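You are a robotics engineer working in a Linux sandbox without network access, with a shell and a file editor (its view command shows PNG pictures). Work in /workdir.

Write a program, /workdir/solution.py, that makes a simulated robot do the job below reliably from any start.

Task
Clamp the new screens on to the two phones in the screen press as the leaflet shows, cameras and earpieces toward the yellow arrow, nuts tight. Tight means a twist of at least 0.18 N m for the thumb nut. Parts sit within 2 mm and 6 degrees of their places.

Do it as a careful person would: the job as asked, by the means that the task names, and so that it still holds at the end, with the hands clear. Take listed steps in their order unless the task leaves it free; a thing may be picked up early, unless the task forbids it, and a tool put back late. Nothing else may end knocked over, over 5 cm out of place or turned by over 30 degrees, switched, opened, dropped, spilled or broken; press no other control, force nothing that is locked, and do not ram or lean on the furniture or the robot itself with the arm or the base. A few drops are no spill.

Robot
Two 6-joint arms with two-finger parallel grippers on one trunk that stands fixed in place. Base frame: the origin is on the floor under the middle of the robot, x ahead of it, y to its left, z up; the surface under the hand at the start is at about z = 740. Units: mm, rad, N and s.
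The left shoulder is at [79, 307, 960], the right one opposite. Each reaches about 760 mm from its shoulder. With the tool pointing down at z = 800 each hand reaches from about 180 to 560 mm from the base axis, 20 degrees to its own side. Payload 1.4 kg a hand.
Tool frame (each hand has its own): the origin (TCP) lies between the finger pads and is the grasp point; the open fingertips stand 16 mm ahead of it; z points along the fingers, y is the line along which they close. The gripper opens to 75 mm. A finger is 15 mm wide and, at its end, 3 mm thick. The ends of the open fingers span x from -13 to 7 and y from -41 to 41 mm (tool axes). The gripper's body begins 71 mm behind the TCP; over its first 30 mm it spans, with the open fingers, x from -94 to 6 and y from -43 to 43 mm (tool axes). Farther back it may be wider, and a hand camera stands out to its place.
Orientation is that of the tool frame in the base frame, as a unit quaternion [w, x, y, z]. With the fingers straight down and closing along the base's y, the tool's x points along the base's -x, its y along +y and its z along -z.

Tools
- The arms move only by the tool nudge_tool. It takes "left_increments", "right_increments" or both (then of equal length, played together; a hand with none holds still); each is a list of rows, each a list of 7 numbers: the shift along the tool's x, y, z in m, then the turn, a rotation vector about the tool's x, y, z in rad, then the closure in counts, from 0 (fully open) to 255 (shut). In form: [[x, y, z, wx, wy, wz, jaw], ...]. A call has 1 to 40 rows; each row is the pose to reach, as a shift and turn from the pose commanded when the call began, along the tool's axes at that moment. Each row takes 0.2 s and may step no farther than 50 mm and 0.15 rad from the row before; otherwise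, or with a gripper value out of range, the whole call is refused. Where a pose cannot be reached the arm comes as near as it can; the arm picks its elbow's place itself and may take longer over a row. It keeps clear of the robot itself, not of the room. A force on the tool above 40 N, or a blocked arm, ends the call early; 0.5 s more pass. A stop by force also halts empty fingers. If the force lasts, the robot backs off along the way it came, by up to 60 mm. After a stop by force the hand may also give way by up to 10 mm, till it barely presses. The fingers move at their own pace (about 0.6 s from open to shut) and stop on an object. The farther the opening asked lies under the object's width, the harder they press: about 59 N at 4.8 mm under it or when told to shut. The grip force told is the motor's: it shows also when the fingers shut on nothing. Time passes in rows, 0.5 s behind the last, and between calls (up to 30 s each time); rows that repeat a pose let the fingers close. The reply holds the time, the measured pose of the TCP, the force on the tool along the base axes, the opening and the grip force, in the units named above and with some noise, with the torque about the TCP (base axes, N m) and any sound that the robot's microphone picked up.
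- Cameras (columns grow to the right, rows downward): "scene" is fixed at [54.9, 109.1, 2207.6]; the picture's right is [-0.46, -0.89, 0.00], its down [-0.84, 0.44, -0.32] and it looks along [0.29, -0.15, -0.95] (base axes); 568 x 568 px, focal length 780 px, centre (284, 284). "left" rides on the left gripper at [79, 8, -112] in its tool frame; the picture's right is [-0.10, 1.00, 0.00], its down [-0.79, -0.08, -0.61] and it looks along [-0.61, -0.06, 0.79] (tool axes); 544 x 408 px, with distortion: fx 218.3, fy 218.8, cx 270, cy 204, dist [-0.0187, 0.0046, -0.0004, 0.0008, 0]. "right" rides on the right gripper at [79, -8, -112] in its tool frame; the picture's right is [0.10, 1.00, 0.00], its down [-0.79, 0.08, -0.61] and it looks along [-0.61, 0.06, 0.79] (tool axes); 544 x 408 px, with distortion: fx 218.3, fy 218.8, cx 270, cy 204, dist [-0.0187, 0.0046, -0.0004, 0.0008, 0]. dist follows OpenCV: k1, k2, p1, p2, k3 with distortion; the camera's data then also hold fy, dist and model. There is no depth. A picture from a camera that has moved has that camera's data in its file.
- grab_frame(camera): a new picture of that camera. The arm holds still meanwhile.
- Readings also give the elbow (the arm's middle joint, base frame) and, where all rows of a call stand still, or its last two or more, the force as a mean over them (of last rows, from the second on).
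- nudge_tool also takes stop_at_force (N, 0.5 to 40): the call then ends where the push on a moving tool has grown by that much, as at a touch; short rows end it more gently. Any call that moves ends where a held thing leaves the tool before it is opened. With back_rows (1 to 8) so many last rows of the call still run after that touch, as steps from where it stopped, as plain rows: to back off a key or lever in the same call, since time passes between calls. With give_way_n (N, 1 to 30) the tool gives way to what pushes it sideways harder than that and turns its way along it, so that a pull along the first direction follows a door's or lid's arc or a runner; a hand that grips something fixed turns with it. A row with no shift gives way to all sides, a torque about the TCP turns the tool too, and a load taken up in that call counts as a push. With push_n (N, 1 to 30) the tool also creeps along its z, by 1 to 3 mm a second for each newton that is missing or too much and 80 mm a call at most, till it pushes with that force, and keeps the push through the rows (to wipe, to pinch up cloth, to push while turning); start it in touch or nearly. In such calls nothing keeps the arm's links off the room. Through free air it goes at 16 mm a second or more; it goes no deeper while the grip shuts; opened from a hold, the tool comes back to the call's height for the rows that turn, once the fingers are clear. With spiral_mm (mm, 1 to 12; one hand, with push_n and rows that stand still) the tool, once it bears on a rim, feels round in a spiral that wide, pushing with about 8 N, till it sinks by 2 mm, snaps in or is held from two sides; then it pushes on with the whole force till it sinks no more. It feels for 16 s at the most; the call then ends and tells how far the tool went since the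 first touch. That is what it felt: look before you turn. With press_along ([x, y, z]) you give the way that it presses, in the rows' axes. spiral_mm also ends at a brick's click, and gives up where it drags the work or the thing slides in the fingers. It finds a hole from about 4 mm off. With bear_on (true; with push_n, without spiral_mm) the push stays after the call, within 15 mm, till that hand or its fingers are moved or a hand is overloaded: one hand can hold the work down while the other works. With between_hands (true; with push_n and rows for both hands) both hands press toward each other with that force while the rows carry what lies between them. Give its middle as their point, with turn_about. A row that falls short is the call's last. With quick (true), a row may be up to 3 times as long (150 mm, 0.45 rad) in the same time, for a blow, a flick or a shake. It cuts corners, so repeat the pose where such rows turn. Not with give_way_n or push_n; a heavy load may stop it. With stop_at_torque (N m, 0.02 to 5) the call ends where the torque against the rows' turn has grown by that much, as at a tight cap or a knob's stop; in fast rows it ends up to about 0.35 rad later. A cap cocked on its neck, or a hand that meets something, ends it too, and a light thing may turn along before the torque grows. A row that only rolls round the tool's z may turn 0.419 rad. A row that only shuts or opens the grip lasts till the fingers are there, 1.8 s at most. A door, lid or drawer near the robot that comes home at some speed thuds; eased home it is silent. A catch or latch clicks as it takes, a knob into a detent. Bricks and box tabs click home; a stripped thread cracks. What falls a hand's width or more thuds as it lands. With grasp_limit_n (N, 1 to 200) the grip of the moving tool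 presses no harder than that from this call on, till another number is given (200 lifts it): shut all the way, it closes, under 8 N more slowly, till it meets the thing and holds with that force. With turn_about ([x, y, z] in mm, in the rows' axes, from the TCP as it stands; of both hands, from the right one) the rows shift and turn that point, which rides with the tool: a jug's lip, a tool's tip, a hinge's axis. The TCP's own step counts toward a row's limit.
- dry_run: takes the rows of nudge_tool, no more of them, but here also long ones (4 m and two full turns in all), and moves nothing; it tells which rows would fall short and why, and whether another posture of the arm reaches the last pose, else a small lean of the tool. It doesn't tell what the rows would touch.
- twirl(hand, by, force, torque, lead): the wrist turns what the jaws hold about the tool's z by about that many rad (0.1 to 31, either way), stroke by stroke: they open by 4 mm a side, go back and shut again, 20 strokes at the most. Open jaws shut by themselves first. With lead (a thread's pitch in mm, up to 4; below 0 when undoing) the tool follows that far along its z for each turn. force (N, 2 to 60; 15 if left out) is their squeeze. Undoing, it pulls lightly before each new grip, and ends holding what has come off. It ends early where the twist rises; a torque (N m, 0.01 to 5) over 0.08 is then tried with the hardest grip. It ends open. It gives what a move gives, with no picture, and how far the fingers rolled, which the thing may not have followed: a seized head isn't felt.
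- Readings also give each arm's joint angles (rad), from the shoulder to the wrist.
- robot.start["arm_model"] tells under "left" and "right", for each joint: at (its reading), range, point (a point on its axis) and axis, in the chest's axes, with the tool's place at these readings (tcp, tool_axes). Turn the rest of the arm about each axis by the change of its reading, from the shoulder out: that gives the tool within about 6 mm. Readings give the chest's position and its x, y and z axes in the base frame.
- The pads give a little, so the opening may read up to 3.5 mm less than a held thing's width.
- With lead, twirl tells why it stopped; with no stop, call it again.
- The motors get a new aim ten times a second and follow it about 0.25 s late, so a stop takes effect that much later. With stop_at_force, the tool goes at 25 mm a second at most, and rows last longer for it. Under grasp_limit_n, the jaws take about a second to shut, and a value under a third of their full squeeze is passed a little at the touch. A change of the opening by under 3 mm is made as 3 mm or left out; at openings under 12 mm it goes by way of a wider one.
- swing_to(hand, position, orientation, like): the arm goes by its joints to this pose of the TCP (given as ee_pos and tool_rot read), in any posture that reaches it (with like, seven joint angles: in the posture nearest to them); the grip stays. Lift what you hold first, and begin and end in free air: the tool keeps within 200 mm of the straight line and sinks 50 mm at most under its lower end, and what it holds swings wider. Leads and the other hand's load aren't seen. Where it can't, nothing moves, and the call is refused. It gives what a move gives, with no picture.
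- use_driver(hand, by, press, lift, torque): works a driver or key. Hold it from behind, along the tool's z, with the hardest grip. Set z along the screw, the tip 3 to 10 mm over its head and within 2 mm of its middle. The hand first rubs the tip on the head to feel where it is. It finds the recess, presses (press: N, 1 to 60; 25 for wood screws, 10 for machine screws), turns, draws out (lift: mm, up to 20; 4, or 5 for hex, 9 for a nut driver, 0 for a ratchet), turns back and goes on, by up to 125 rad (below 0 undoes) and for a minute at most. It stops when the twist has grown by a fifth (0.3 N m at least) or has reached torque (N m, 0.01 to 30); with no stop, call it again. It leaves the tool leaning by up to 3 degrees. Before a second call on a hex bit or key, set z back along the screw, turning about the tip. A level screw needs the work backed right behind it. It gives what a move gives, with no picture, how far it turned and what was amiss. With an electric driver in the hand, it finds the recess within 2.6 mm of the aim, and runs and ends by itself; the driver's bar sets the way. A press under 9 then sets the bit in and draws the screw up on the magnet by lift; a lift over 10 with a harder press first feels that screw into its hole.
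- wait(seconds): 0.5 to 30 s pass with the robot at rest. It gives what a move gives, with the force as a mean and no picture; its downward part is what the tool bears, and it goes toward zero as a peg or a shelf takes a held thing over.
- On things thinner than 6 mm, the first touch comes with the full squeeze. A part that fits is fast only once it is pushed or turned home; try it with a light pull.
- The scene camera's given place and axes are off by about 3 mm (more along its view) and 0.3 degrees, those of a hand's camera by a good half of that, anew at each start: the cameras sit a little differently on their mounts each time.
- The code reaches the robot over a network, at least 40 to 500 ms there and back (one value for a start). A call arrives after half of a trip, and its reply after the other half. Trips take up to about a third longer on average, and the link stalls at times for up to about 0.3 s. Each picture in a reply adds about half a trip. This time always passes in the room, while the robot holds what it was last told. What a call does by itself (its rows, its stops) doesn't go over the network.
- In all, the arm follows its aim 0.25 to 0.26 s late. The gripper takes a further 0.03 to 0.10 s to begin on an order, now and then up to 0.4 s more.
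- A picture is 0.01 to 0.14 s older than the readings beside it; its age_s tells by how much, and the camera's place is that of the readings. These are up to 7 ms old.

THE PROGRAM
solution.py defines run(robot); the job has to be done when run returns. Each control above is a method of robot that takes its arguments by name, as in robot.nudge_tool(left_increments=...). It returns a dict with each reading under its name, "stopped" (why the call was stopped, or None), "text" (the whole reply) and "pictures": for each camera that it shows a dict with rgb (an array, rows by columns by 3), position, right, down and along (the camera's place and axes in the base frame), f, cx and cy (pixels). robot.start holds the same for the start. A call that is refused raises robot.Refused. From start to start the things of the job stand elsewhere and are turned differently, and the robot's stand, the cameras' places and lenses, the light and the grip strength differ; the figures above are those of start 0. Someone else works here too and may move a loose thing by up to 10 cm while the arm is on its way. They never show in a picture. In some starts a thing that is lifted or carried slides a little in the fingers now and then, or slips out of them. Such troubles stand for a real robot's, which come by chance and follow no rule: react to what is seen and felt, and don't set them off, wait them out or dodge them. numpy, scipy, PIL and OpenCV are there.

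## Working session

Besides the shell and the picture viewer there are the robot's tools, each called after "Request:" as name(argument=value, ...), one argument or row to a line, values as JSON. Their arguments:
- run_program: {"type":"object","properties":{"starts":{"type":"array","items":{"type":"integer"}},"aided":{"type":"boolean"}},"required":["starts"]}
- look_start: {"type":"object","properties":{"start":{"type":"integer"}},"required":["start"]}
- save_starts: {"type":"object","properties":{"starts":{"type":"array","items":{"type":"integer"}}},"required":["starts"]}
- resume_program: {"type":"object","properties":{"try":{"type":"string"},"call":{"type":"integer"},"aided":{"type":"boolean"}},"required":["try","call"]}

Start 0 reads:
clock: 0.0
left_ee_pos: [293.3, 411.9, 957.2]
left_tool_rot: [-0.006, -0.002, 1.0, 0.006]
left_wrist_force: [-0.1, -0.4, -0.3]
left_moment: [-0.01, 0.01, 0.02]
left_gripper_width: 74.9
left_grasp_force: 0.0
left_joint angles: [-0.375, 0.113, 0.0, 1.799, 1.236, 1.587, -0.37]
left_elbow: [105.9, 318.0, 1221.9]
right_ee_pos: [308.2, -245.7, 1015.8]
right_tool_rot: [0.004, -0.001, 1.0, 0.008]
right_wrist_force: [-0.1, -0.2, -0.3]
right_moment: [0.03, -0.02, 0.02]
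right_gripper_width: 74.9
right_grasp_force: 0.0
right_joint angles: [0.176, 0.094, 0.0, 1.583, 1.452, 1.557, 0.175]
right_elbow: [104.0, -292.0, 1223.0]
chest position: [-0.0, 0.2, 959.8]
chest axes: [[1.0, 0.0, 0.0], [0.0, 1.0, 0.0], [0.0, 0.0, 1.0]]
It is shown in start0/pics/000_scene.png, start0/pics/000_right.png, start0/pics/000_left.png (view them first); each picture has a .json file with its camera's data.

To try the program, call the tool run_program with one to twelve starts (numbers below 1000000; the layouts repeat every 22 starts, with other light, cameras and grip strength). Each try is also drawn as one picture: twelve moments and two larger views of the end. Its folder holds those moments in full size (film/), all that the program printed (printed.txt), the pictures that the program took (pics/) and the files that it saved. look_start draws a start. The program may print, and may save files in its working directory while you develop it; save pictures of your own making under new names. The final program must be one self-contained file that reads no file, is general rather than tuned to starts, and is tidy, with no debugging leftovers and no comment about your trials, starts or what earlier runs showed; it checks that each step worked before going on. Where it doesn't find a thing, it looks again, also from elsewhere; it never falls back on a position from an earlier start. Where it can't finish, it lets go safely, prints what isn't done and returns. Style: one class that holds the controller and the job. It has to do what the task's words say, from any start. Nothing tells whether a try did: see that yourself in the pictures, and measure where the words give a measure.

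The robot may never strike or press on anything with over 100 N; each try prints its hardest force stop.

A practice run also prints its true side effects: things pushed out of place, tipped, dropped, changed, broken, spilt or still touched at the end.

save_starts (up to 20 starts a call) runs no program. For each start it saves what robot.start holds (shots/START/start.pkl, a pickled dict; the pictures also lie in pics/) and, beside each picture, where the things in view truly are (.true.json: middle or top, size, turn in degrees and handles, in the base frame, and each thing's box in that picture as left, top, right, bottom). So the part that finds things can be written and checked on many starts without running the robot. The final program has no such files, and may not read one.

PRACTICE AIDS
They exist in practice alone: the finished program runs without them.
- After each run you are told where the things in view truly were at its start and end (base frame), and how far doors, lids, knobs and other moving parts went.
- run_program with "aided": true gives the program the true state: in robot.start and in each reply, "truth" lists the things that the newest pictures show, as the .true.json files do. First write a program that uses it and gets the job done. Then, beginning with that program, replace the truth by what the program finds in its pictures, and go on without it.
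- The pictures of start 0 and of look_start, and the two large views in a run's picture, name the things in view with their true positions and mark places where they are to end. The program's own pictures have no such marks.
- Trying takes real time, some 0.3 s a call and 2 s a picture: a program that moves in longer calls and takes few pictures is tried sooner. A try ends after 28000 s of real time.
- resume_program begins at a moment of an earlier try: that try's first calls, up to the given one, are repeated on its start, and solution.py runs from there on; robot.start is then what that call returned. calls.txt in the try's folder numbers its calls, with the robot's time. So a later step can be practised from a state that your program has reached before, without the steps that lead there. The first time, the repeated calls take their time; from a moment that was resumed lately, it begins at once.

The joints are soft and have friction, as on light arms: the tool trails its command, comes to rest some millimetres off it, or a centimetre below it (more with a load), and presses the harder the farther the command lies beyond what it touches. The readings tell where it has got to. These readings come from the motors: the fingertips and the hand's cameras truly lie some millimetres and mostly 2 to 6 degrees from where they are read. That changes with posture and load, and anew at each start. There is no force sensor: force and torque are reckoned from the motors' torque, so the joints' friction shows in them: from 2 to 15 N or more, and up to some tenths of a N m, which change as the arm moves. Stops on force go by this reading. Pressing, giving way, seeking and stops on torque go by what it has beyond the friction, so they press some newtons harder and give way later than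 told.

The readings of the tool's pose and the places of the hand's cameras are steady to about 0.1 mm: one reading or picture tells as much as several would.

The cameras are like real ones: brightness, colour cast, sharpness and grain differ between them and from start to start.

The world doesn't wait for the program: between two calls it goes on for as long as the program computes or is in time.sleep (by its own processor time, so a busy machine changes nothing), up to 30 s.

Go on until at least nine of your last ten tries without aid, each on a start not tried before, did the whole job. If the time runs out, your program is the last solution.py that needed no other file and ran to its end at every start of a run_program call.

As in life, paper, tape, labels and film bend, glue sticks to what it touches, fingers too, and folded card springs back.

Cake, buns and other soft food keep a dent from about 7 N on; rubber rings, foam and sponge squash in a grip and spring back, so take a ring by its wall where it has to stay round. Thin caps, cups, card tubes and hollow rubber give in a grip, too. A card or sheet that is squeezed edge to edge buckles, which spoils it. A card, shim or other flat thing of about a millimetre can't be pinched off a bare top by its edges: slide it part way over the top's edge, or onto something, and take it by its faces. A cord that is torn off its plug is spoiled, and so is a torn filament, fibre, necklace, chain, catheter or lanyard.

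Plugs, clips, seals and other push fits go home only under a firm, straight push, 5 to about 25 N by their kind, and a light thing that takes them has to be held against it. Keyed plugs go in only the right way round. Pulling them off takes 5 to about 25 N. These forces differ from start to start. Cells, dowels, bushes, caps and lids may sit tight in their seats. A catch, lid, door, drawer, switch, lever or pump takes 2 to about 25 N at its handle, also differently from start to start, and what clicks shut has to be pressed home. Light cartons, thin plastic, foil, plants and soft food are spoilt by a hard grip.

```bash
cd /workdir; ls -laR . | head -50; for f in start0/pics/*.json; do echo $f; cat $f; echo; done; nproc; python3 -c "import cv2, numpy, scipy; print(cv2.__version__, numpy.__version__, scipy.__version__)"
```

```text
.:
total 16
drwxr-xr-x  4 agent agent 4096 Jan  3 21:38 .
drwxr-xr-x 22 root  root  4096 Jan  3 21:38 ..
drwxr-xr-x  2 agent agent 4096 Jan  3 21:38 pics
drwxr-xr-x  3 agent agent 4096 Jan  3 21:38 start0

./pics:
total 8
drwxr-xr-x 2 agent agent 4096 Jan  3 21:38 .
drwxr-xr-x 4 agent agent 4096 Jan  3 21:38 ..

./start0:
total 12
drwxr-xr-x 3 agent agent 4096 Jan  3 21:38 .
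drwxr-xr-x 4 agent agent 4096 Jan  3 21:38 ..
drwxr-xr-x 2 agent agent 4096 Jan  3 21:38 pics

./start0/pics:
total 1136
drwxr-xr-x 2 agent agent   4096 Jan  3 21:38 .
drwxr-xr-x 3 agent agent   4096 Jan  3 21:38 ..
-rw-r--r-- 1 agent agent    276 Jan  1  1970 000_left.json
-rw-r--r-- 1 agent agent 315386 Jan  1  1970 000_left.png
-rw-r--r-- 1 agent agent    274 Jan  1  1970 000_right.json
-rw-r--r-- 1 agent agent 282888 Jan  1  1970 000_right.png
-rw-r--r-- 1 agent agent    195 Jan  1  1970 000_scene.json
-rw-r--r-- 1 agent agent 539980 Jan  1  1970 000_scene.png
start0/pics/000_left.json
{"position": [214.6, 418.3, 1070.5], "right": [0.0937, 0.9955, 0.0107], "down": [0.7949, -0.0812, 0.6013], "along": [0.5995, -0.0478, -0.7989], "f": 218.3, "cx": 270.0, "cy": 204.0, "fy": 218.8, "dist": [-0.0187, 0.0046, -0.0004, 0.0008, 0], "model": "radial", "age_s": 0.029}
start0/pics/000_right.json
{"position": [228.3, -254.9, 1127.3], "right": [-0.0987, 0.9951, 0.014], "down": [0.7819, 0.0688, 0.6197], "along": [0.6156, 0.072, -0.7848], "f": 218.3, "cx": 270.0, "cy": 204.0, "fy": 218.8, "dist": [-0.0187, 0.0046, -0.0004, 0.0008, 0], "model": "radial", "age_s": 0.042}
start0/pics/000_scene.json
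{"position": [54.9, 109.1, 2207.6], "right": [-0.4635, -0.8861, 0.0], "down": [-0.8383, 0.4385, -0.324], "along": [0.2871, -0.1502, -0.9461], "f": 780.3, "cx": 284.0, "cy": 284.0, "age_s": 0.032}
2
4.12.0 2.3.5 1.16.1
```

View /workdir/start0/pics/000_scene.png

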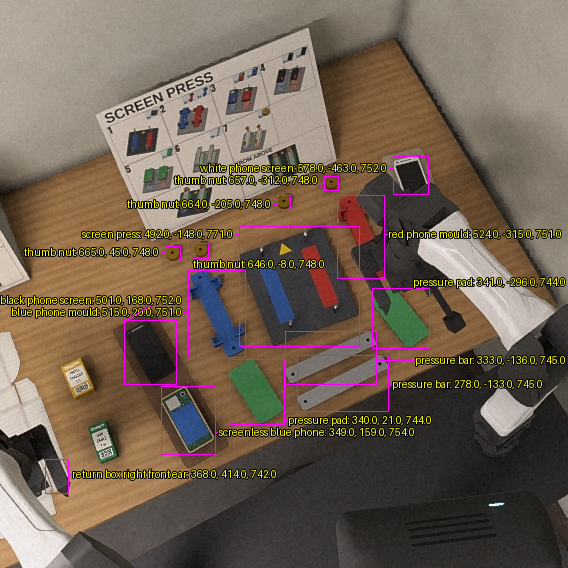

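View /workdir/start0/pics/000_right.png

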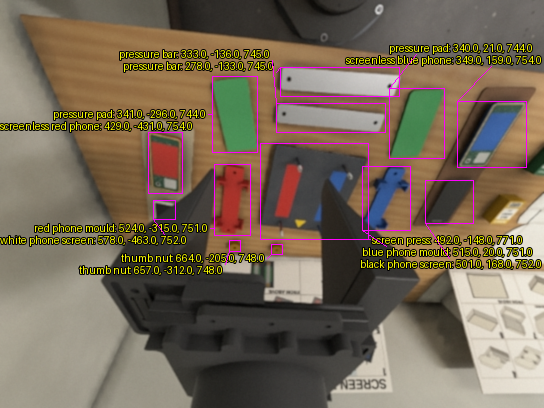

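View /workdir/start0/pics/000_left.png

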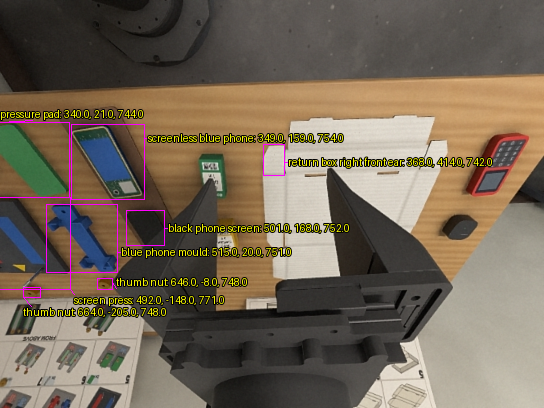

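Request:
save_starts(
  starts=[0,1,2,3,4,5,6,7,8,9,10,11,12,13,14,15,16,17,18,19],
)

```text
shots/0: start.pkl, pics/000_scene.true.json, pics/000_right.true.json, pics/000_left.true.json
shots/1: start.pkl, pics/000_scene.true.json, pics/000_right.true.json, pics/000_left.true.json
shots/2: start.pkl, pics/000_scene.true.json, pics/000_right.true.json, pics/000_left.true.json
shots/3: start.pkl, pics/000_scene.true.json, pics/000_right.true.json, pics/000_left.true.json
shots/4: start.pkl, pics/000_scene.true.json, pics/000_right.true.json, pics/000_left.true.json
shots/5: start.pkl, pics/000_scene.true.json, pics/000_right.true.json, pics/000_left.true.json
shots/6: start.pkl, pics/000_scene.true.json, pics/000_right.true.json, pics/000_left.true.json
shots/7: start.pkl, pics/000_scene.true.json, pics/000_right.true.json, pics/000_left.true.json
shots/8: start.pkl, pics/000_scene.true.json, pics/000_right.true.json, pics/000_left.true.json
shots/9: start.pkl, pics/000_scene.true.json, pics/000_right.true.json, pics/000_left.true.json
shots/10: start.pkl, pics/000_scene.true.json, pics/000_right.true.json, pics/000_left.true.json
shots/11: start.pkl, pics/000_scene.true.json, pics/000_right.true.json, pics/000_left.true.json
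shots/12: start.pkl, pics/000_scene.true.json, pics/000_right.true.json, pics/000_left.true.json
shots/13: start.pkl, pics/000_scene.true.json, pics/000_right.true.json, pics/000_left.true.json
shots/14: start.pkl, pics/000_scene.true.json, pics/000_right.true.json, pics/000_left.true.json
shots/15: start.pkl, pics/000_scene.true.json, pics/000_right.true.json, pics/000_left.true.json
shots/16: start.pkl, pics/000_scene.true.json, pics/000_right.true.json, pics/000_left.true.json
shots/17: start.pkl, pics/000_scene.true.json, pics/000_right.true.json, pics/000_left.true.json
shots/18: start.pkl, pics/000_scene.true.json, pics/000_right.true.json, pics/000_left.true.json
shots/19: start.pkl, pics/000_scene.true.json, pics/000_right.true.json, pics/000_left.true.json
```

Request:
save_starts(
  starts=[20,21],
)

```text
shots/20: start.pkl, pics/000_scene.true.json, pics/000_right.true.json, pics/000_left.true.json
shots/21: start.pkl, pics/000_scene.true.json, pics/000_right.true.json, pics/000_left.true.json
```

```bash
cd /workdir; ls -R shots/0; python3 -c "
import json,pickle
for c in ['scene','right','left']:
    d=json.load(open(f'shots/0/pics/000_{c}.true.json'))
    print(c, type(d))
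    for x in (d if isinstance(d,list) else d.items()): print(x)
s=pickle.load(open('shots/0/start.pkl','rb'))
for k,v in s.items():
    if k!='pictures': print(k,':',v)
for k,v in s['pictures'].items(): print(k,{a:(b if a!='rgb' else b.shape) for a,b in v.items()})
"
```

```text
shots/0:
pics
start.pkl

shots/0/pics:
000_left.json
000_left.png
000_left.true.json
000_right.json
000_right.png
000_right.true.json
000_scene.json
000_scene.png
000_scene.true.json
scene <class 'dict'>
('time_s', 0.0)
('things', [{'name': 'screen press', 'centre': [492.0, -148.0, 771.0], 'size': [180.0, 200.0, 63.0], 'yaw': -97.0, 'tilt': 0, 'foot_top_z': [740.0, 803.0], 'box': [239, 226, 359, 346]}, {'name': 'blue phone mould', 'centre': [515.0, 20.0, 751.0], 'size': [65.0, 184.0, 21.0], 'yaw': -92.0, 'tilt': 0, 'foot_top_z': [740.0, 761.0], 'box': [188, 270, 245, 357]}, {'name': 'screenless blue phone', 'centre': [349.0, 159.0, 754.0], 'size': [56.0, 118.0, 6.0], 'yaw': -87.0, 'tilt': 0, 'foot_top_z': [751.0, 758.0], 'box': [161, 386, 215, 454]}, {'name': 'black phone screen', 'centre': [501.0, 168.0, 752.0], 'size': [56.0, 118.0, 3.0], 'yaw': -87.0, 'tilt': 0, 'foot_top_z': [751.0, 754.0], 'box': [124, 320, 176, 384]}, {'name': 'pressure pad', 'centre': [340.0, 21.0, 744.0], 'size': [56.0, 118.0, 7.0], 'yaw': -85.0, 'tilt': 0, 'foot_top_z': [740.0, 747.0], 'box': [229, 359, 284, 424]}, {'name': 'pressure bar', 'centre': [278.0, -133.0, 745.0], 'size': [30.0, 184.0, 10.0], 'yaw': 0.0, 'tilt': 0, 'foot_top_z': [740.0, 750.0], 'box': [297, 355, 388, 411]}, {'name': 'red phone mould', 'centre': [524.0, -315.0, 751.0], 'size': [65.0, 184.0, 21.0], 'yaw': -98.0, 'tilt': 0, 'foot_top_z': [740.0, 761.0], 'box': [337, 195, 384, 278]}, {'name': 'screenless red phone', 'centre': [429.0, -431.0, 754.0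], 'size': [56.0, 118.0, 6.0], 'yaw': -102.0, 'tilt': 0, 'foot_top_z': [751.0, 758.0]}, {'name': 'white phone screen', 'centre': [578.0, -463.0, 752.0], 'size': [56.0, 118.0, 3.0], 'yaw': -102.0, 'tilt': 0, 'foot_top_z': [751.0, 754.0], 'box': [393, 156, 428, 194]}, {'name': 'pressure pad', 'centre': [341.0, -296.0, 744.0], 'size': [56.0, 118.0, 7.0], 'yaw': -81.0, 'tilt': 0, 'foot_top_z': [740.0, 747.0], 'box': [372, 288, 429, 348]}, {'name': 'pressure bar', 'centre': [333.0, -136.0, 745.0], 'size': [30.0, 184.0, 10.0], 'yaw': -3.0, 'tilt': 0, 'foot_top_z': [740.0, 750.0], 'box': [285, 331, 376, 384]}, {'name': 'thumb nut', 'centre': [665.0, 45.0, 748.0], 'size': [28.0, 28.0, 16.0], 'yaw': -115.0, 'tilt': 0, 'foot_top_z': [740.0, 756.0], 'box': [165, 246, 180, 261]}, {'name': 'thumb nut', 'centre': [646.0, -8.0, 748.0], 'size': [28.0, 28.0, 16.0], 'yaw': -46.0, 'tilt': 0, 'foot_top_z': [740.0, 756.0], 'box': [193, 243, 208, 258]}, {'name': 'thumb nut', 'centre': [664.0, -205.0, 748.0], 'size': [28.0, 28.0, 16.0], 'yaw': 51.0, 'tilt': 0, 'foot_top_z': [740.0, 756.0], 'box': [277, 195, 290, 209]}, {'name': 'thumb nut', 'centre': [657.0, -312.0, 748.0], 'size': [28.0, 28.0, 16.0], 'yaw': 178.0, 'tilt': 0, 'foot_top_z': [740.0, 756.0], 'box': [324, 176, 338, 190]}, {'name': 'return box right front ear', 'centre': [368.0, 414.0, 742.0], 'handles': [[350.0, 419.0, 742.0]], 'moves': 'turns', 'axis': [0.04, 1.0, 0.0], 'pivot': [393.0, 413.0, 742.0], 'now': 0.0, 'shut_open': [90.0, 0.0], 'box': [45, 459, 68, 493]}])
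right <class 'dict'>
('time_s', 0.0)
('things', [{'name': 'screen press', 'centre': [492.0, -148.0, 771.0], 'size': [180.0, 200.0, 63.0], 'yaw': -97.0, 'tilt': 0, 'foot_top_z': [740.0, 803.0], 'box': [260, 143, 368, 239]}, {'name': 'blue phone mould', 'centre': [515.0, 20.0, 751.0], 'size': [65.0, 184.0, 21.0], 'yaw': -92.0, 'tilt': 0, 'foot_top_z': [740.0, 761.0], 'box': [362, 166, 410, 230]}, {'name': 'screenless blue phone', 'centre': [349.0, 159.0, 754.0], 'size': [56.0, 118.0, 6.0], 'yaw': -87.0, 'tilt': 0, 'foot_top_z': [751.0, 758.0], 'box': [457, 101, 526, 167]}, {'name': 'black phone screen', 'centre': [501.0, 168.0, 752.0], 'size': [56.0, 118.0, 3.0], 'yaw': -87.0, 'tilt': 0, 'foot_top_z': [751.0, 754.0], 'box': [425, 180, 473, 223]}, {'name': 'pressure pad', 'centre': [340.0, 21.0, 744.0], 'size': [56.0, 118.0, 7.0], 'yaw': -85.0, 'tilt': 0, 'foot_top_z': [740.0, 747.0], 'box': [389, 88, 444, 158]}, {'name': 'pressure bar', 'centre': [278.0, -133.0, 745.0], 'size': [30.0, 184.0, 10.0], 'yaw': 0.0, 'tilt': 0, 'foot_top_z': [740.0, 750.0], 'box': [280, 67, 399, 96]}, {'name': 'red phone mould', 'centre': [524.0, -315.0, 751.0], 'size': [65.0, 184.0, 21.0], 'yaw': -98.0, 'tilt': 0, 'foot_top_z': [740.0, 761.0], 'box': [214, 164, 250, 235]}, {'name': 'screenless red phone', 'centre': [429.0, -431.0, 754.0], 'size': [56.0, 118.0, 6.0], 'yaw': -102.0, 'tilt': 0, 'foot_top_z': [751.0, 758.0], 'box': [148, 132, 182, 193]}, {'name': 'white phone screen', 'centre': [578.0, -463.0, 752.0], 'size': [56.0, 118.0, 3.0], 'yaw': -102.0, 'tilt': 0, 'foot_top_z': [751.0, 754.0], 'box': [153, 200, 175, 219]}, {'name': 'pressure pad', 'centre': [341.0, -296.0, 744.0], 'size': [56.0, 118.0, 7.0], 'yaw': -81.0, 'tilt': 0, 'foot_top_z': [740.0, 747.0], 'box': [212, 76, 257, 152]}, {'name':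 'pressure bar', 'centre': [333.0, -136.0, 745.0], 'size': [30.0, 184.0, 10.0], 'yaw': -3.0, 'tilt': 0, 'foot_top_z': [740.0, 750.0], 'box': [276, 103, 385, 132]}, {'name': 'thumb nut', 'centre': [665.0, 45.0, 748.0], 'size': [28.0, 28.0, 16.0], 'yaw': -115.0, 'tilt': 0, 'foot_top_z': [740.0, 756.0]}, {'name': 'thumb nut', 'centre': [646.0, -8.0, 748.0], 'size': [28.0, 28.0, 16.0], 'yaw': -46.0, 'tilt': 0, 'foot_top_z': [740.0, 756.0]}, {'name': 'thumb nut', 'centre': [664.0, -205.0, 748.0], 'size': [28.0, 28.0, 16.0], 'yaw': 51.0, 'tilt': 0, 'foot_top_z': [740.0, 756.0], 'box': [271, 244, 282, 254]}, {'name': 'thumb nut', 'centre': [657.0, -312.0, 748.0], 'size': [28.0, 28.0, 16.0], 'yaw': 178.0, 'tilt': 0, 'foot_top_z': [740.0, 756.0], 'box': [229, 240, 240, 251]}, {'name': 'return box right front ear', 'centre': [368.0, 414.0, 742.0], 'handles': [[350.0, 419.0, 742.0]], 'moves': 'turns', 'axis': [0.04, 1.0, 0.0], 'pivot': [393.0, 413.0, 742.0], 'now': 0.0, 'shut_open': [90.0, 0.0]}])
left <class 'dict'>
('time_s', 0.0)
('things', [{'name': 'screen press', 'centre': [492.0, -148.0, 771.0], 'size': [180.0, 200.0, 63.0], 'yaw': -97.0, 'tilt': 0, 'foot_top_z': [740.0, 803.0], 'box': [-5, 197, 70, 289]}, {'name': 'blue phone mould', 'centre': [515.0, 20.0, 751.0], 'size': [65.0, 184.0, 21.0], 'yaw': -92.0, 'tilt': 0, 'foot_top_z': [740.0, 761.0], 'box': [46, 204, 117, 272]}, {'name': 'screenless blue phone', 'centre': [349.0, 159.0, 754.0], 'size': [56.0, 118.0, 6.0], 'yaw': -87.0, 'tilt': 0, 'foot_top_z': [751.0, 758.0], 'box': [71, 124, 144, 199]}, {'name': 'black phone screen', 'centre': [501.0, 168.0, 752.0], 'size': [56.0, 118.0, 3.0], 'yaw': -87.0, 'tilt': 0, 'foot_top_z': [751.0, 754.0], 'box': [126, 210, 164, 245]}, {'name': 'pressure pad', 'centre': [340.0, 21.0,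 744.0], 'size': [56.0, 118.0, 7.0], 'yaw': -85.0, 'tilt': 0, 'foot_top_z': [740.0, 747.0], 'box': [-5, 122, 69, 197]}, {'name': 'pressure bar', 'centre': [278.0, -133.0, 745.0], 'size': [30.0, 184.0, 10.0], 'yaw': 0.0, 'tilt': 0, 'foot_top_z': [740.0, 750.0]}, {'name': 'red phone mould', 'centre': [524.0, -315.0, 751.0], 'size': [65.0, 184.0, 21.0], 'yaw': -98.0, 'tilt': 0, 'foot_top_z': [740.0, 761.0]}, {'name': 'screenless red phone', 'centre': [429.0, -431.0, 754.0], 'size': [56.0, 118.0, 6.0], 'yaw': -102.0, 'tilt': 0, 'foot_top_z': [751.0, 758.0]}, {'name': 'white phone screen', 'centre': [578.0, -463.0, 752.0], 'size': [56.0, 118.0, 3.0], 'yaw': -102.0, 'tilt': 0, 'foot_top_z': [751.0, 754.0]}, {'name': 'pressure pad', 'centre': [341.0, -296.0, 744.0], 'size': [56.0, 118.0, 7.0], 'yaw': -81.0, 'tilt': 0, 'foot_top_z': [740.0, 747.0]}, {'name': 'pressure bar', 'centre': [333.0, -136.0, 745.0], 'size': [30.0, 184.0, 10.0], 'yaw': -3.0, 'tilt': 0, 'foot_top_z': [740.0, 750.0]}, {'name': 'thumb nut', 'centre': [665.0, 45.0, 748.0], 'size': [28.0, 28.0, 16.0], 'yaw': -115.0, 'tilt': 0, 'foot_top_z': [740.0, 756.0]}, {'name': 'thumb nut', 'centre': [646.0, -8.0, 748.0], 'size': [28.0, 28.0, 16.0], 'yaw': -46.0, 'tilt': 0, 'foot_top_z': [740.0, 756.0], 'box': [97, 278, 112, 289]}, {'name': 'thumb nut', 'centre': [664.0, -205.0, 748.0], 'size': [28.0, 28.0, 16.0], 'yaw': 51.0, 'tilt': 0, 'foot_top_z': [740.0, 756.0], 'box': [23, 287, 40, 297]}, {'name': 'thumb nut', 'centre': [657.0, -312.0, 748.0], 'size': [28.0, 28.0, 16.0], 'yaw': 178.0, 'tilt': 0, 'foot_top_z': [740.0, 756.0]}, {'name': 'return box right front ear', 'centre': [368.0, 414.0, 742.0], 'handles': [[350.0, 419.0, 742.0]], 'moves': 'turns', 'axis': [0.04, 1.0, 0.0], 'pivot': [393.0, 413.0, 742.0], 'now': 0.0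, 'shut_open': [90.0, 0.0], 'box': [263, 144, 284, 175]}])
stopped : None
text : clock: 0.0
left_ee_pos: [293.3, 411.9, 957.2]
left_tool_rot: [-0.006, -0.002, 1.0, 0.006]
left_wrist_force: [-0.1, -0.4, -0.3]
left_moment: [-0.01, 0.01, 0.02]
left_gripper_width: 74.9
left_grasp_force: 0.0
left_joint angles: [-0.375, 0.113, 0.0, 1.799, 1.236, 1.587, -0.37]
left_elbow: [105.9, 318.0, 1221.9]
right_ee_pos: [308.2, -245.7, 1015.8]
right_tool_rot: [0.004, -0.001, 1.0, 0.008]
right_wrist_force: [-0.1, -0.2, -0.3]
right_moment: [0.03, -0.02, 0.02]
right_gripper_width: 74.9
right_grasp_force: 0.0
right_joint angles: [0.176, 0.094, 0.0, 1.583, 1.452, 1.557, 0.175]
right_elbow: [104.0, -292.0, 1223.0]
chest position: [-0.0, 0.2, 959.8]
chest axes: [[1.0, 0.0, 0.0], [0.0, 1.0, 0.0], [0.0, 0.0, 1.0]]
clock : 0.0
left_ee_pos : [293.3, 411.9, 957.2]
left_tool_rot : [-0.006, -0.002, 1.0, 0.006]
left_wrist_force : [-0.1, -0.4, -0.3]
left_moment : [-0.01, 0.01, 0.02]
left_gripper_width : 74.9
left_grasp_force : 0.0
left_joint angles : [-0.375, 0.113, 0.0, 1.799, 1.236, 1.587, -0.37]
left_elbow : [105.9, 318.0, 1221.9]
right_ee_pos : [308.2, -245.7, 1015.8]
right_tool_rot : [0.004, -0.001, 1.0, 0.008]
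right_wrist_force : [-0.1, -0.2, -0.3]
right_moment : [0.03, -0.02, 0.02]
right_gripper_width : 74.9
right_grasp_force : 0.0
right_joint angles : [0.176, 0.094, 0.0, 1.583, 1.452, 1.557, 0.175]
right_elbow : [104.0, -292.0, 1223.0]
chest position : [-0.0, 0.2, 959.8]
chest axes : [[1.0, 0.0, 0.0], [0.0, 1.0, 0.0], [0.0, 0.0, 1.0]]
arm_model : {'left': {'at': [-0.37525, 0.11345, 0.0, 1.79891, 1.23587, 1.5865, -0.37036], 'range': [[-2.58309, 3.01942], [-1.53589, 2.05949], [0.0, 0.0], [0.03491, 3.05433], [-1.53589, 1.53589], [0.03491, 3.10669], [-2.05949, 2.05949]], 'point': [[60.0, 300.0, -40.9], [78.6, 307.3, 0.0], [78.6, 307.3, 0.0], [106.4, 318.3, 262.3], [339.9, 410.2, 236.7], [376.2, 424.6, 162.5], [339.0, 410.5, 127.4]], 'axis': [[0.0, 0.0, -1.0], [-0.3665, 0.9304, 0.0], [0.0, 0.0, 0.0], [-0.3665, 0.9304, 0.0], [-0.3665, 0.9304, 0.0], [0.9304, 0.3665, -0.0068], [0.0121, -0.0121, 0.9999]], 'slides': [False, False, False, False, False, False, False], 'tcp': [293.4, 411.9, -3.0], 'tool_axes': [[-0.9999, -0.005, 0.012], [-0.0048, 0.9999, 0.0122], [-0.0121, 0.0121, -0.9999]]}, 'right': {'at': [0.1768, 0.09372, 0.0, 1.58389, 1.45299, 1.55771, 0.17506], 'range': [[-2.58309, 3.01942], [-1.53589, 2.05949], [0.0, 0.0], [0.03491, 3.05433], [-1.53589, 1.53589], [0.03491, 3.10669], [-2.05949, 2.05949]], 'point': [[60.0, -300.0, -40.9], [79.7, -296.5, 0.0], [79.7, -296.5, 0.0], [104.0, -292.1, 262.8], [350.1, -248.1, 296.4], [389.8, -241.1, 222.8], [351.2, -247.5, 187.1]], 'axis': [[0.0, 0.0, 1.0], [-0.1759, 0.9844, 0.0], [0.0, 0.0, 0.0], [-0.1759, 0.9844, 0.0], [-0.1759, 0.9844, 0.0], [-0.9843, -0.1759, -0.0111], [0.0086, 0.0149, -0.9999]], 'slides': [False, False, False, False, False, False, False], 'tcp': [308.3, -245.6, 55.7], 'tool_axes': [[-1.0, -0.0018, -0.0086], [-0.0019,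 0.9999, 0.0149], [0.0086, 0.0149, -0.9999]]}}
scene {'position': array([  54.9,  109.1, 2207.6]), 'right': array([-0.4635, -0.8861,  0.    ]), 'down': array([-0.8383,  0.4385, -0.324 ]), 'along': array([ 0.2871, -0.1502, -0.9461]), 'f': 780.3, 'cx': 284.0, 'cy': 284.0, 'age_s': 0.032, 'rgb': (568, 568, 3)}
right {'position': array([ 228.3, -254.9, 1127.3]), 'right': array([-0.0987,  0.9951,  0.014 ]), 'down': array([0.7819, 0.0688, 0.6197]), 'along': array([ 0.6156,  0.072 , -0.7848]), 'f': 218.3, 'cx': 270.0, 'cy': 204.0, 'fy': 218.8, 'dist': array([-0.0187,  0.0046, -0.0004,  0.0008,  0.    ]), 'model': 'radial', 'age_s': 0.042, 'rgb': (408, 544, 3)}
left {'position': array([ 214.6,  418.3, 1070.5]), 'right': array([0.0937, 0.9955, 0.0107]), 'down': array([ 0.7949, -0.0812,  0.6013]), 'along': array([ 0.5995, -0.0478, -0.7989]), 'f': 218.3, 'cx': 270.0, 'cy': 204.0, 'fy': 218.8, 'dist': array([-0.0187,  0.0046, -0.0004,  0.0008,  0.    ]), 'model': 'radial', 'age_s': 0.029, 'rgb': (408, 544, 3)}
```

```bash
cd /workdir; mkdir -p v; python3 -c "
import pickle, cv2, numpy as np
ims=[pickle.load(open(f'shots/{i}/start.pkl','rb'))['pictures']['scene']['rgb'] for i in range(22)]
print([i.shape for i in ims])
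ims=[cv2.resize(i,(568,568)) for i in ims]
ims+= [ims[0]*0]*2
for k in range(4):
    g=ims[k*6:k*6+6]
    cv2.imwrite(f'v/sc{k}.png',np.vstack([np.hstack(g[:3]),np.hstack(g[3:])])[:,:,::-1])
im=ims[0][20:240,90:350]
cv2.imwrite('v/leaf.png',cv2.resize(im,None,fx=5,fy=5,interpolation=cv2.INTER_CUBIC)[:,:,::-1])
"
python3 -c "
import json,pickle
for i in range(22):
    T={}
    d=json.load(open(f'/workdir/shots/{i}/pics/000_scene.true.json'))['things']
    s=pickle.load(open(f'/workdir/shots/{i}/start.pkl','rb'))
    print(i, s['chest position'], s['left_ee_pos'], s['right_ee_pos'])
    print('   ', '; '.join(f\"{t['name'].replace('phone ','').replace('screenless ','').replace('pressure ','').replace('thumb ','')} {int(t['centre'][0])},{int(t['centre'][1])},{int(t.get('yaw',0))}\" for t in d), d[0]['foot_top_z'])
"
```

```text
[(568, 568, 3), (568, 568, 3), (568, 568, 3), (568, 568, 3), (568, 568, 3), (568, 568, 3), (568, 568, 3), (568, 568, 3), (568, 568, 3), (568, 568, 3), (568, 568, 3), (568, 568, 3), (568, 568, 3), (568, 568, 3), (568, 568, 3), (568, 568, 3), (568, 568, 3), (568, 568, 3), (568, 568, 3), (568, 568, 3), (568, 568, 3), (568, 568, 3)]
0 [-0.0, 0.2, 959.8] [293.3, 411.9, 957.2] [308.2, -245.7, 1015.8]
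    screen press 492,-148,-97; blue mould 515,20,-92; blue phone 349,159,-87; black screen 501,168,-87; pad 340,21,-85; bar 278,-133,0; red mould 524,-315,-98; red phone 429,-431,-102; white screen 578,-463,-102; pad 341,-296,-81; bar 333,-136,-3; nut 665,45,-115; nut 646,-8,-46; nut 664,-205,51; nut 657,-312,178; return box right front ear 368,414,0 [740.0, 803.0]
1 [-0.0, 0.0, 960.1] [274.9, 2.1, 961.8] [329.4, -337.2, 961.1]
    screen press 402,-222,-108; blue mould 486,-87,-103; blue phone 365,64,-109; black screen 509,14,-109; pad 320,-35,78; bar 199,-189,-14; red mould 381,-387,-105; red phone 183,-513,-93; white screen 335,-520,-93; pad 212,-352,71; bar 263,-197,-15; nut 563,-258,-25; nut 601,-141,163; nut 615,-438,153; nut 521,-473,-90; brown parts mat 437,39,-109 [742.0, 805.0]
2 [0.1, -0.1, 960.0] [274.6, 23.7, 953.9] [311.9, -241.4, 976.4]
    screen press 411,-141,-94; blue mould 449,20,-94; blue phone 284,141,-84; black screen 435,158,-84; pad 274,29,-93; bar 206,-111,-7; red mould 436,-286,-91; red phone 300,-415,-96; white screen 452,-431,-96; pad 263,-320,-93; bar 266,-136,-3; nut 558,-65,-65; nut 564,-147,-59; nut 645,123,75; nut 549,-222,-84; brown parts mat 359,149,-84 [735.0, 797.0]
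3 [0.0, 0.2, 960.0] [271.4, -5.8, 967.8] [279.6, -316.3, 964.1]
    screen press 451,-200,-102; blue mould 542,-54,-114; blue phone 463,112,-104; black screen 610,75,-104; pad 339,-16,-80; bar 256,-164,-11; red mould 461,-355,-96; red phone 256,-435,-103; white screen 404,-469,-103; pad 252,-325,-108; bar 311,-172,-8; nut 606,-212,142; nut 596,-343,-91; nut 584,-288,-136; nut 541,-467,-62; beige parts mat 330,-452,-103 [746.0, 809.0]
4 [0.0, -0.1, 960.1] [302.3, 392.0, 949.7] [277.8, -278.7, 979.2]
    screen press 469,-188,-101; blue mould 526,-34,-93; blue phone 388,105,-100; black screen 538,80,-100; pad 337,4,-105; bar 270,-147,-7; red mould 501,-352,-103; red phone 271,-449,-99; white screen 421,-472,-99; pad 328,-321,-110; bar 333,-147,-9; nut 637,-148,-87; nut 664,-58,-23; nut 617,-199,-71; nut 604,-468,-17; return box right front ear 436,378,0 [733.0, 796.0]
5 [0.1, -0.0, 959.8] [275.1, 15.8, 992.9] [261.3, -295.3, 966.9]
    screen press 494,-185,-102; blue mould 552,-34,-97; blue phone 423,151,-108; black screen 567,104,-108; pad 378,1,-96; bar 283,-152,-19; red mould 478,-358,-108; red phone 281,-423,-103; white screen 429,-456,-103; pad 306,-318,-109; bar 349,-157,-14; nut 683,-110,-114; nut 643,-191,-109; nut 645,-476,106; nut 620,-370,126; beige parts mat 355,-440,-103 [749.0, 812.0]
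6 [-0.2, 0.1, 960.0] [274.5, 26.9, 954.8] [299.5, -257.6, 953.5]
    screen press 420,-162,-8; blue mould 502,-5,-96; blue phone 417,127,-90; black screen 569,128,-90; pad 314,19,-112; bar 203,-136,-1; red mould 419,-314,-99; red phone 247,-412,-98; white screen 398,-434,-98; pad 221,-281,-98; bar 291,-128,-1; nut 579,-104,-106; nut 547,-174,-90; nut 560,-322,-163; nut 439,-530,34; beige parts mat 322,-423,-98 [734.0, 797.0]
7 [0.1, 0.1, 960.0] [291.8, 411.7, 955.4] [335.2, -207.8, 957.9]
    screen press 397,-122,-99; blue mould 510,240,78; blue phone 321,164,-99; black screen 471,140,-99; pad 399,30,88; bar 214,-50,-11; red mould 410,-269,-98; red phone 231,-418,-87; white screen 383,-409,-87; pad 241,-247,-99; bar 265,-81,-10; nut 573,-141,-93; nut 520,14,2; nut 542,-219,-146; nut 527,-332,163; green cable box 351,342,-102 [739.0, 802.0]
8 [-0.1, -0.0, 960.0] [301.8, 397.6, 959.7] [290.5, -267.8, 1023.2]
    screen press 485,-144,-105; blue mould 553,13,-104; blue phone 459,165,-106; black screen 605,122,-106; pad 382,58,-101; bar 293,-101,-10; red mould 487,-297,-104; red phone 304,-424,-102; white screen 453,-456,-102; pad 312,-292,-102; bar 347,-101,-14; nut 681,-38,97; nut 649,-168,-122; nut 614,-404,4; nut 613,-244,-168; green cable box 476,331,-107 [745.0, 807.0]
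9 [-0.1, -0.0, 960.1] [298.9, 399.1, 948.2] [319.3, -232.9, 990.6]
    screen press 449,-138,-104; blue mould 510,25,-100; blue phone 472,181,-90; black screen 624,182,-90; pad 310,60,-105; bar 244,-72,-5; red mould 459,-287,-100; red phone 264,-426,-84; white screen 415,-411,-84; pad 267,-260,-90; bar 303,-98,-16; nut 629,-57,-123; nut 583,-218,-75; nut 668,31,-40; nut 615,-168,115; green cable box 409,338,-103 [733.0, 795.0]
10 [-0.0, 0.0, 960.0] [297.2, 400.7, 948.6] [301.9, -251.5, 971.4]
    screen press 490,-179,-99; blue mould 549,-40,-101; blue phone 405,99,-102; black screen 554,66,-102; pad 341,-4,-99; bar 274,-137,-12; red mould 497,-348,-100; red phone 351,-430,-111; white screen 492,-485,-111; pad 312,-306,-94; bar 338,-146,-6; nut 707,100,-164; nut 670,40,86; nut 642,-164,-99; nut 628,-242,-113; return box right front ear 446,379,0 [733.0, 796.0]
11 [-0.1, 0.1, 960.0] [297.3, 399.8, 957.3] [367.6, -253.2, 958.7]
    screen press 421,-76,-92; blue mould 460,66,-95; blue phone 325,194,-90; black screen 477,193,-90; pad 270,80,-100; bar 226,-77,-6; red mould 489,-231,-90; red phone 290,-339,-96; white screen 441,-355,-96; pad 305,-232,-98; bar 278,-72,-2; nut 607,146,-71; nut 583,-322,83; nut 597,6,161; nut 606,-104,166; green cable box 314,377,-94 [740.0, 803.0]
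12 [0.1, 0.1, 960.0] [273.6, 28.4, 959.5] [266.1, -290.8, 1004.2]
    screen press 392,-173,-103; blue mould 459,-11,-84; blue phone 310,146,-93; black screen 462,139,-93; pad 284,39,84; bar 193,-131,-6; red mould 462,-357,78; red phone 285,-445,-95; white screen 436,-459,-95; pad 238,-308,-100; bar 254,-149,-9; nut 585,91,-99; nut 573,-149,171; nut 529,-211,148; nut 531,-270,-103; brown parts mat 386,143,-93 [740.0, 803.0]
13 [-0.2, -0.1, 960.1] [299.6, 399.6, 1000.0] [278.4, -279.3, 961.6]
    screen press 409,-101,-99; blue mould 471,93,-101; blue phone 394,226,-103; black screen 542,193,-103; pad 270,74,-93; bar 223,-87,-7; red mould 508,-288,-102; red phone 364,-383,-108; white screen 509,-430,-108; pad 233,-246,89; bar 273,-79,-8; nut 610,11,-42; nut 527,-216,-89; nut 549,-134,-67; nut 605,-76,73; green cable box 357,364,-101 [744.0, 806.0]
14 [-0.0, 0.0, 959.9] [296.8, 408.0, 955.7] [331.5, -214.2, 957.2]
    screen press 484,-128,-101; blue mould 574,43,-111; blue phone 486,191,-98; black screen 637,169,-98; pad 365,85,-72; bar 297,-122,173; red mould 527,-290,-92; red phone 311,-401,-94; white screen 463,-411,-94; pad 301,-293,-92; bar 347,-106,-5; nut 674,-56,-102; nut 650,-113,-116; nut 629,-189,-117; nut 587,-438,-16; return box right front ear 411,428,0 [738.0, 801.0]
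15 [0.0, 0.0, 960.0] [308.4, 134.8, 964.9] [342.2, -198.1, 964.8]
    screen press 475,-49,-90; blue mould 521,110,-93; blue phone 382,277,-110; black screen 525,224,-110; pad 330,119,-95; bar 275,-40,-2; red mould 527,-216,-88; red phone 320,-332,-89; white screen 472,-330,-89; pad 324,-199,-101; bar 333,-35,-1; nut 655,42,-87; nut 719,137,91; nut 633,-14,169; nut 599,-313,-168; beige parts mat 396,-331,-89 [746.0, 808.0]
16 [-0.1, -0.1, 959.8] [267.5, 59.8, 997.9] [332.6, -211.6, 990.5]
    screen press 421,45,-85; blue mould 440,220,-82; blue phone 307,327,-90; black screen 459,327,-90; pad 266,196,-100; bar 224,14,-4; red mould 520,-332,-94; red phone 323,-233,-86; white screen 475,-222,-86; pad 298,-139,-88; bar 282,34,4; nut 566,129,-45; nut 462,-139,-165; nut 601,-22,-90; nut 593,-78,-159; beige parts mat 399,-228,-86 [737.0, 800.0]
17 [-0.0, -0.1, 960.0] [323.4, 81.4, 956.8] [356.3, -227.1, 977.0]
    screen press 508,-99,-96; blue mould 537,44,-95; blue phone 411,183,-92; black screen 563,179,-92; pad 355,76,87; bar 308,-87,-9; red mould 541,-266,-102; red phone 402,-380,-100; white screen 552,-405,-100; pad 355,-266,-90; bar 360,-88,-6; nut 637,-196,104; nut 684,7,-67; nut 674,92,157; nut 663,-309,87; brown parts mat 487,181,-92 [737.0, 800.0]
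18 [-0.0, 0.1, 960.0] [272.6, -13.1, 963.9] [245.3, -345.6, 960.3]
    screen press 433,-213,-100; blue mould 507,-56,-99; blue phone 449,67,-102; black screen 598,36,-102; pad 333,-24,-111; bar 239,-182,-14; red mould 417,-378,-107; red phone 289,-491,-112; white screen 430,-549,-112; pad 229,-344,-99; bar 294,-179,-14; nut 586,-291,-103; nut 554,-383,158; nut 590,-188,16; nut 593,-243,-100; beige parts mat 359,-520,-112 [743.0, 806.0]
19 [0.1, 0.2, 960.1] [262.1, 74.1, 985.5] [347.4, -185.9, 961.0]
    screen press 457,-84,-93; blue mould 520,76,-94; blue phone 379,243,-109; black screen 522,193,-109; pad 347,99,-101; bar 274,-46,-3; red mould 480,-240,-101; red phone 378,-353,-106; white screen 523,-396,-106; pad 278,-216,-91; bar 323,-65,-6; nut 663,181,149; nut 650,-17,61; nut 593,-133,-75; nut 613,-216,178; beige parts mat 451,-375,-106 [742.0, 805.0]
20 [0.2, -0.1, 960.0] [306.4, 132.4, 1010.3] [351.8, -177.4, 961.2]
    screen press 451,-39,-80; blue mould 470,140,-87; blue phone 273,226,-81; black screen 423,250,-81; pad 285,79,93; bar 251,-89,16; red mould 538,-170,-79; red phone 388,-385,-66; white screen 527,-323,-66; pad 332,-224,-77; bar 311,-64,10; nut 599,130,-78; nut 577,14,-179; nut 595,-47,-79; nut 636,-87,12; brown parts mat 348,238,-81 [743.0, 805.0]
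21 [-0.1, -0.0, 960.0] [293.1, 413.5, 955.7] [331.4, -289.2, 956.8]
    screen press 500,-105,-96; blue mould 549,57,-96; blue phone 452,217,-101; black screen 601,188,-101; pad 363,91,-117; bar 296,-91,-3; red mould 503,-277,-99; red phone 421,-395,-92; white screen 573,-400,-92; pad 316,-250,-102; bar 350,-95,-9; nut 665,-40,-81; nut 650,-130,-76; nut 678,46,-114; nut 659,-258,163; green cable box 431,356,-99 [738.0, 801.0]
```

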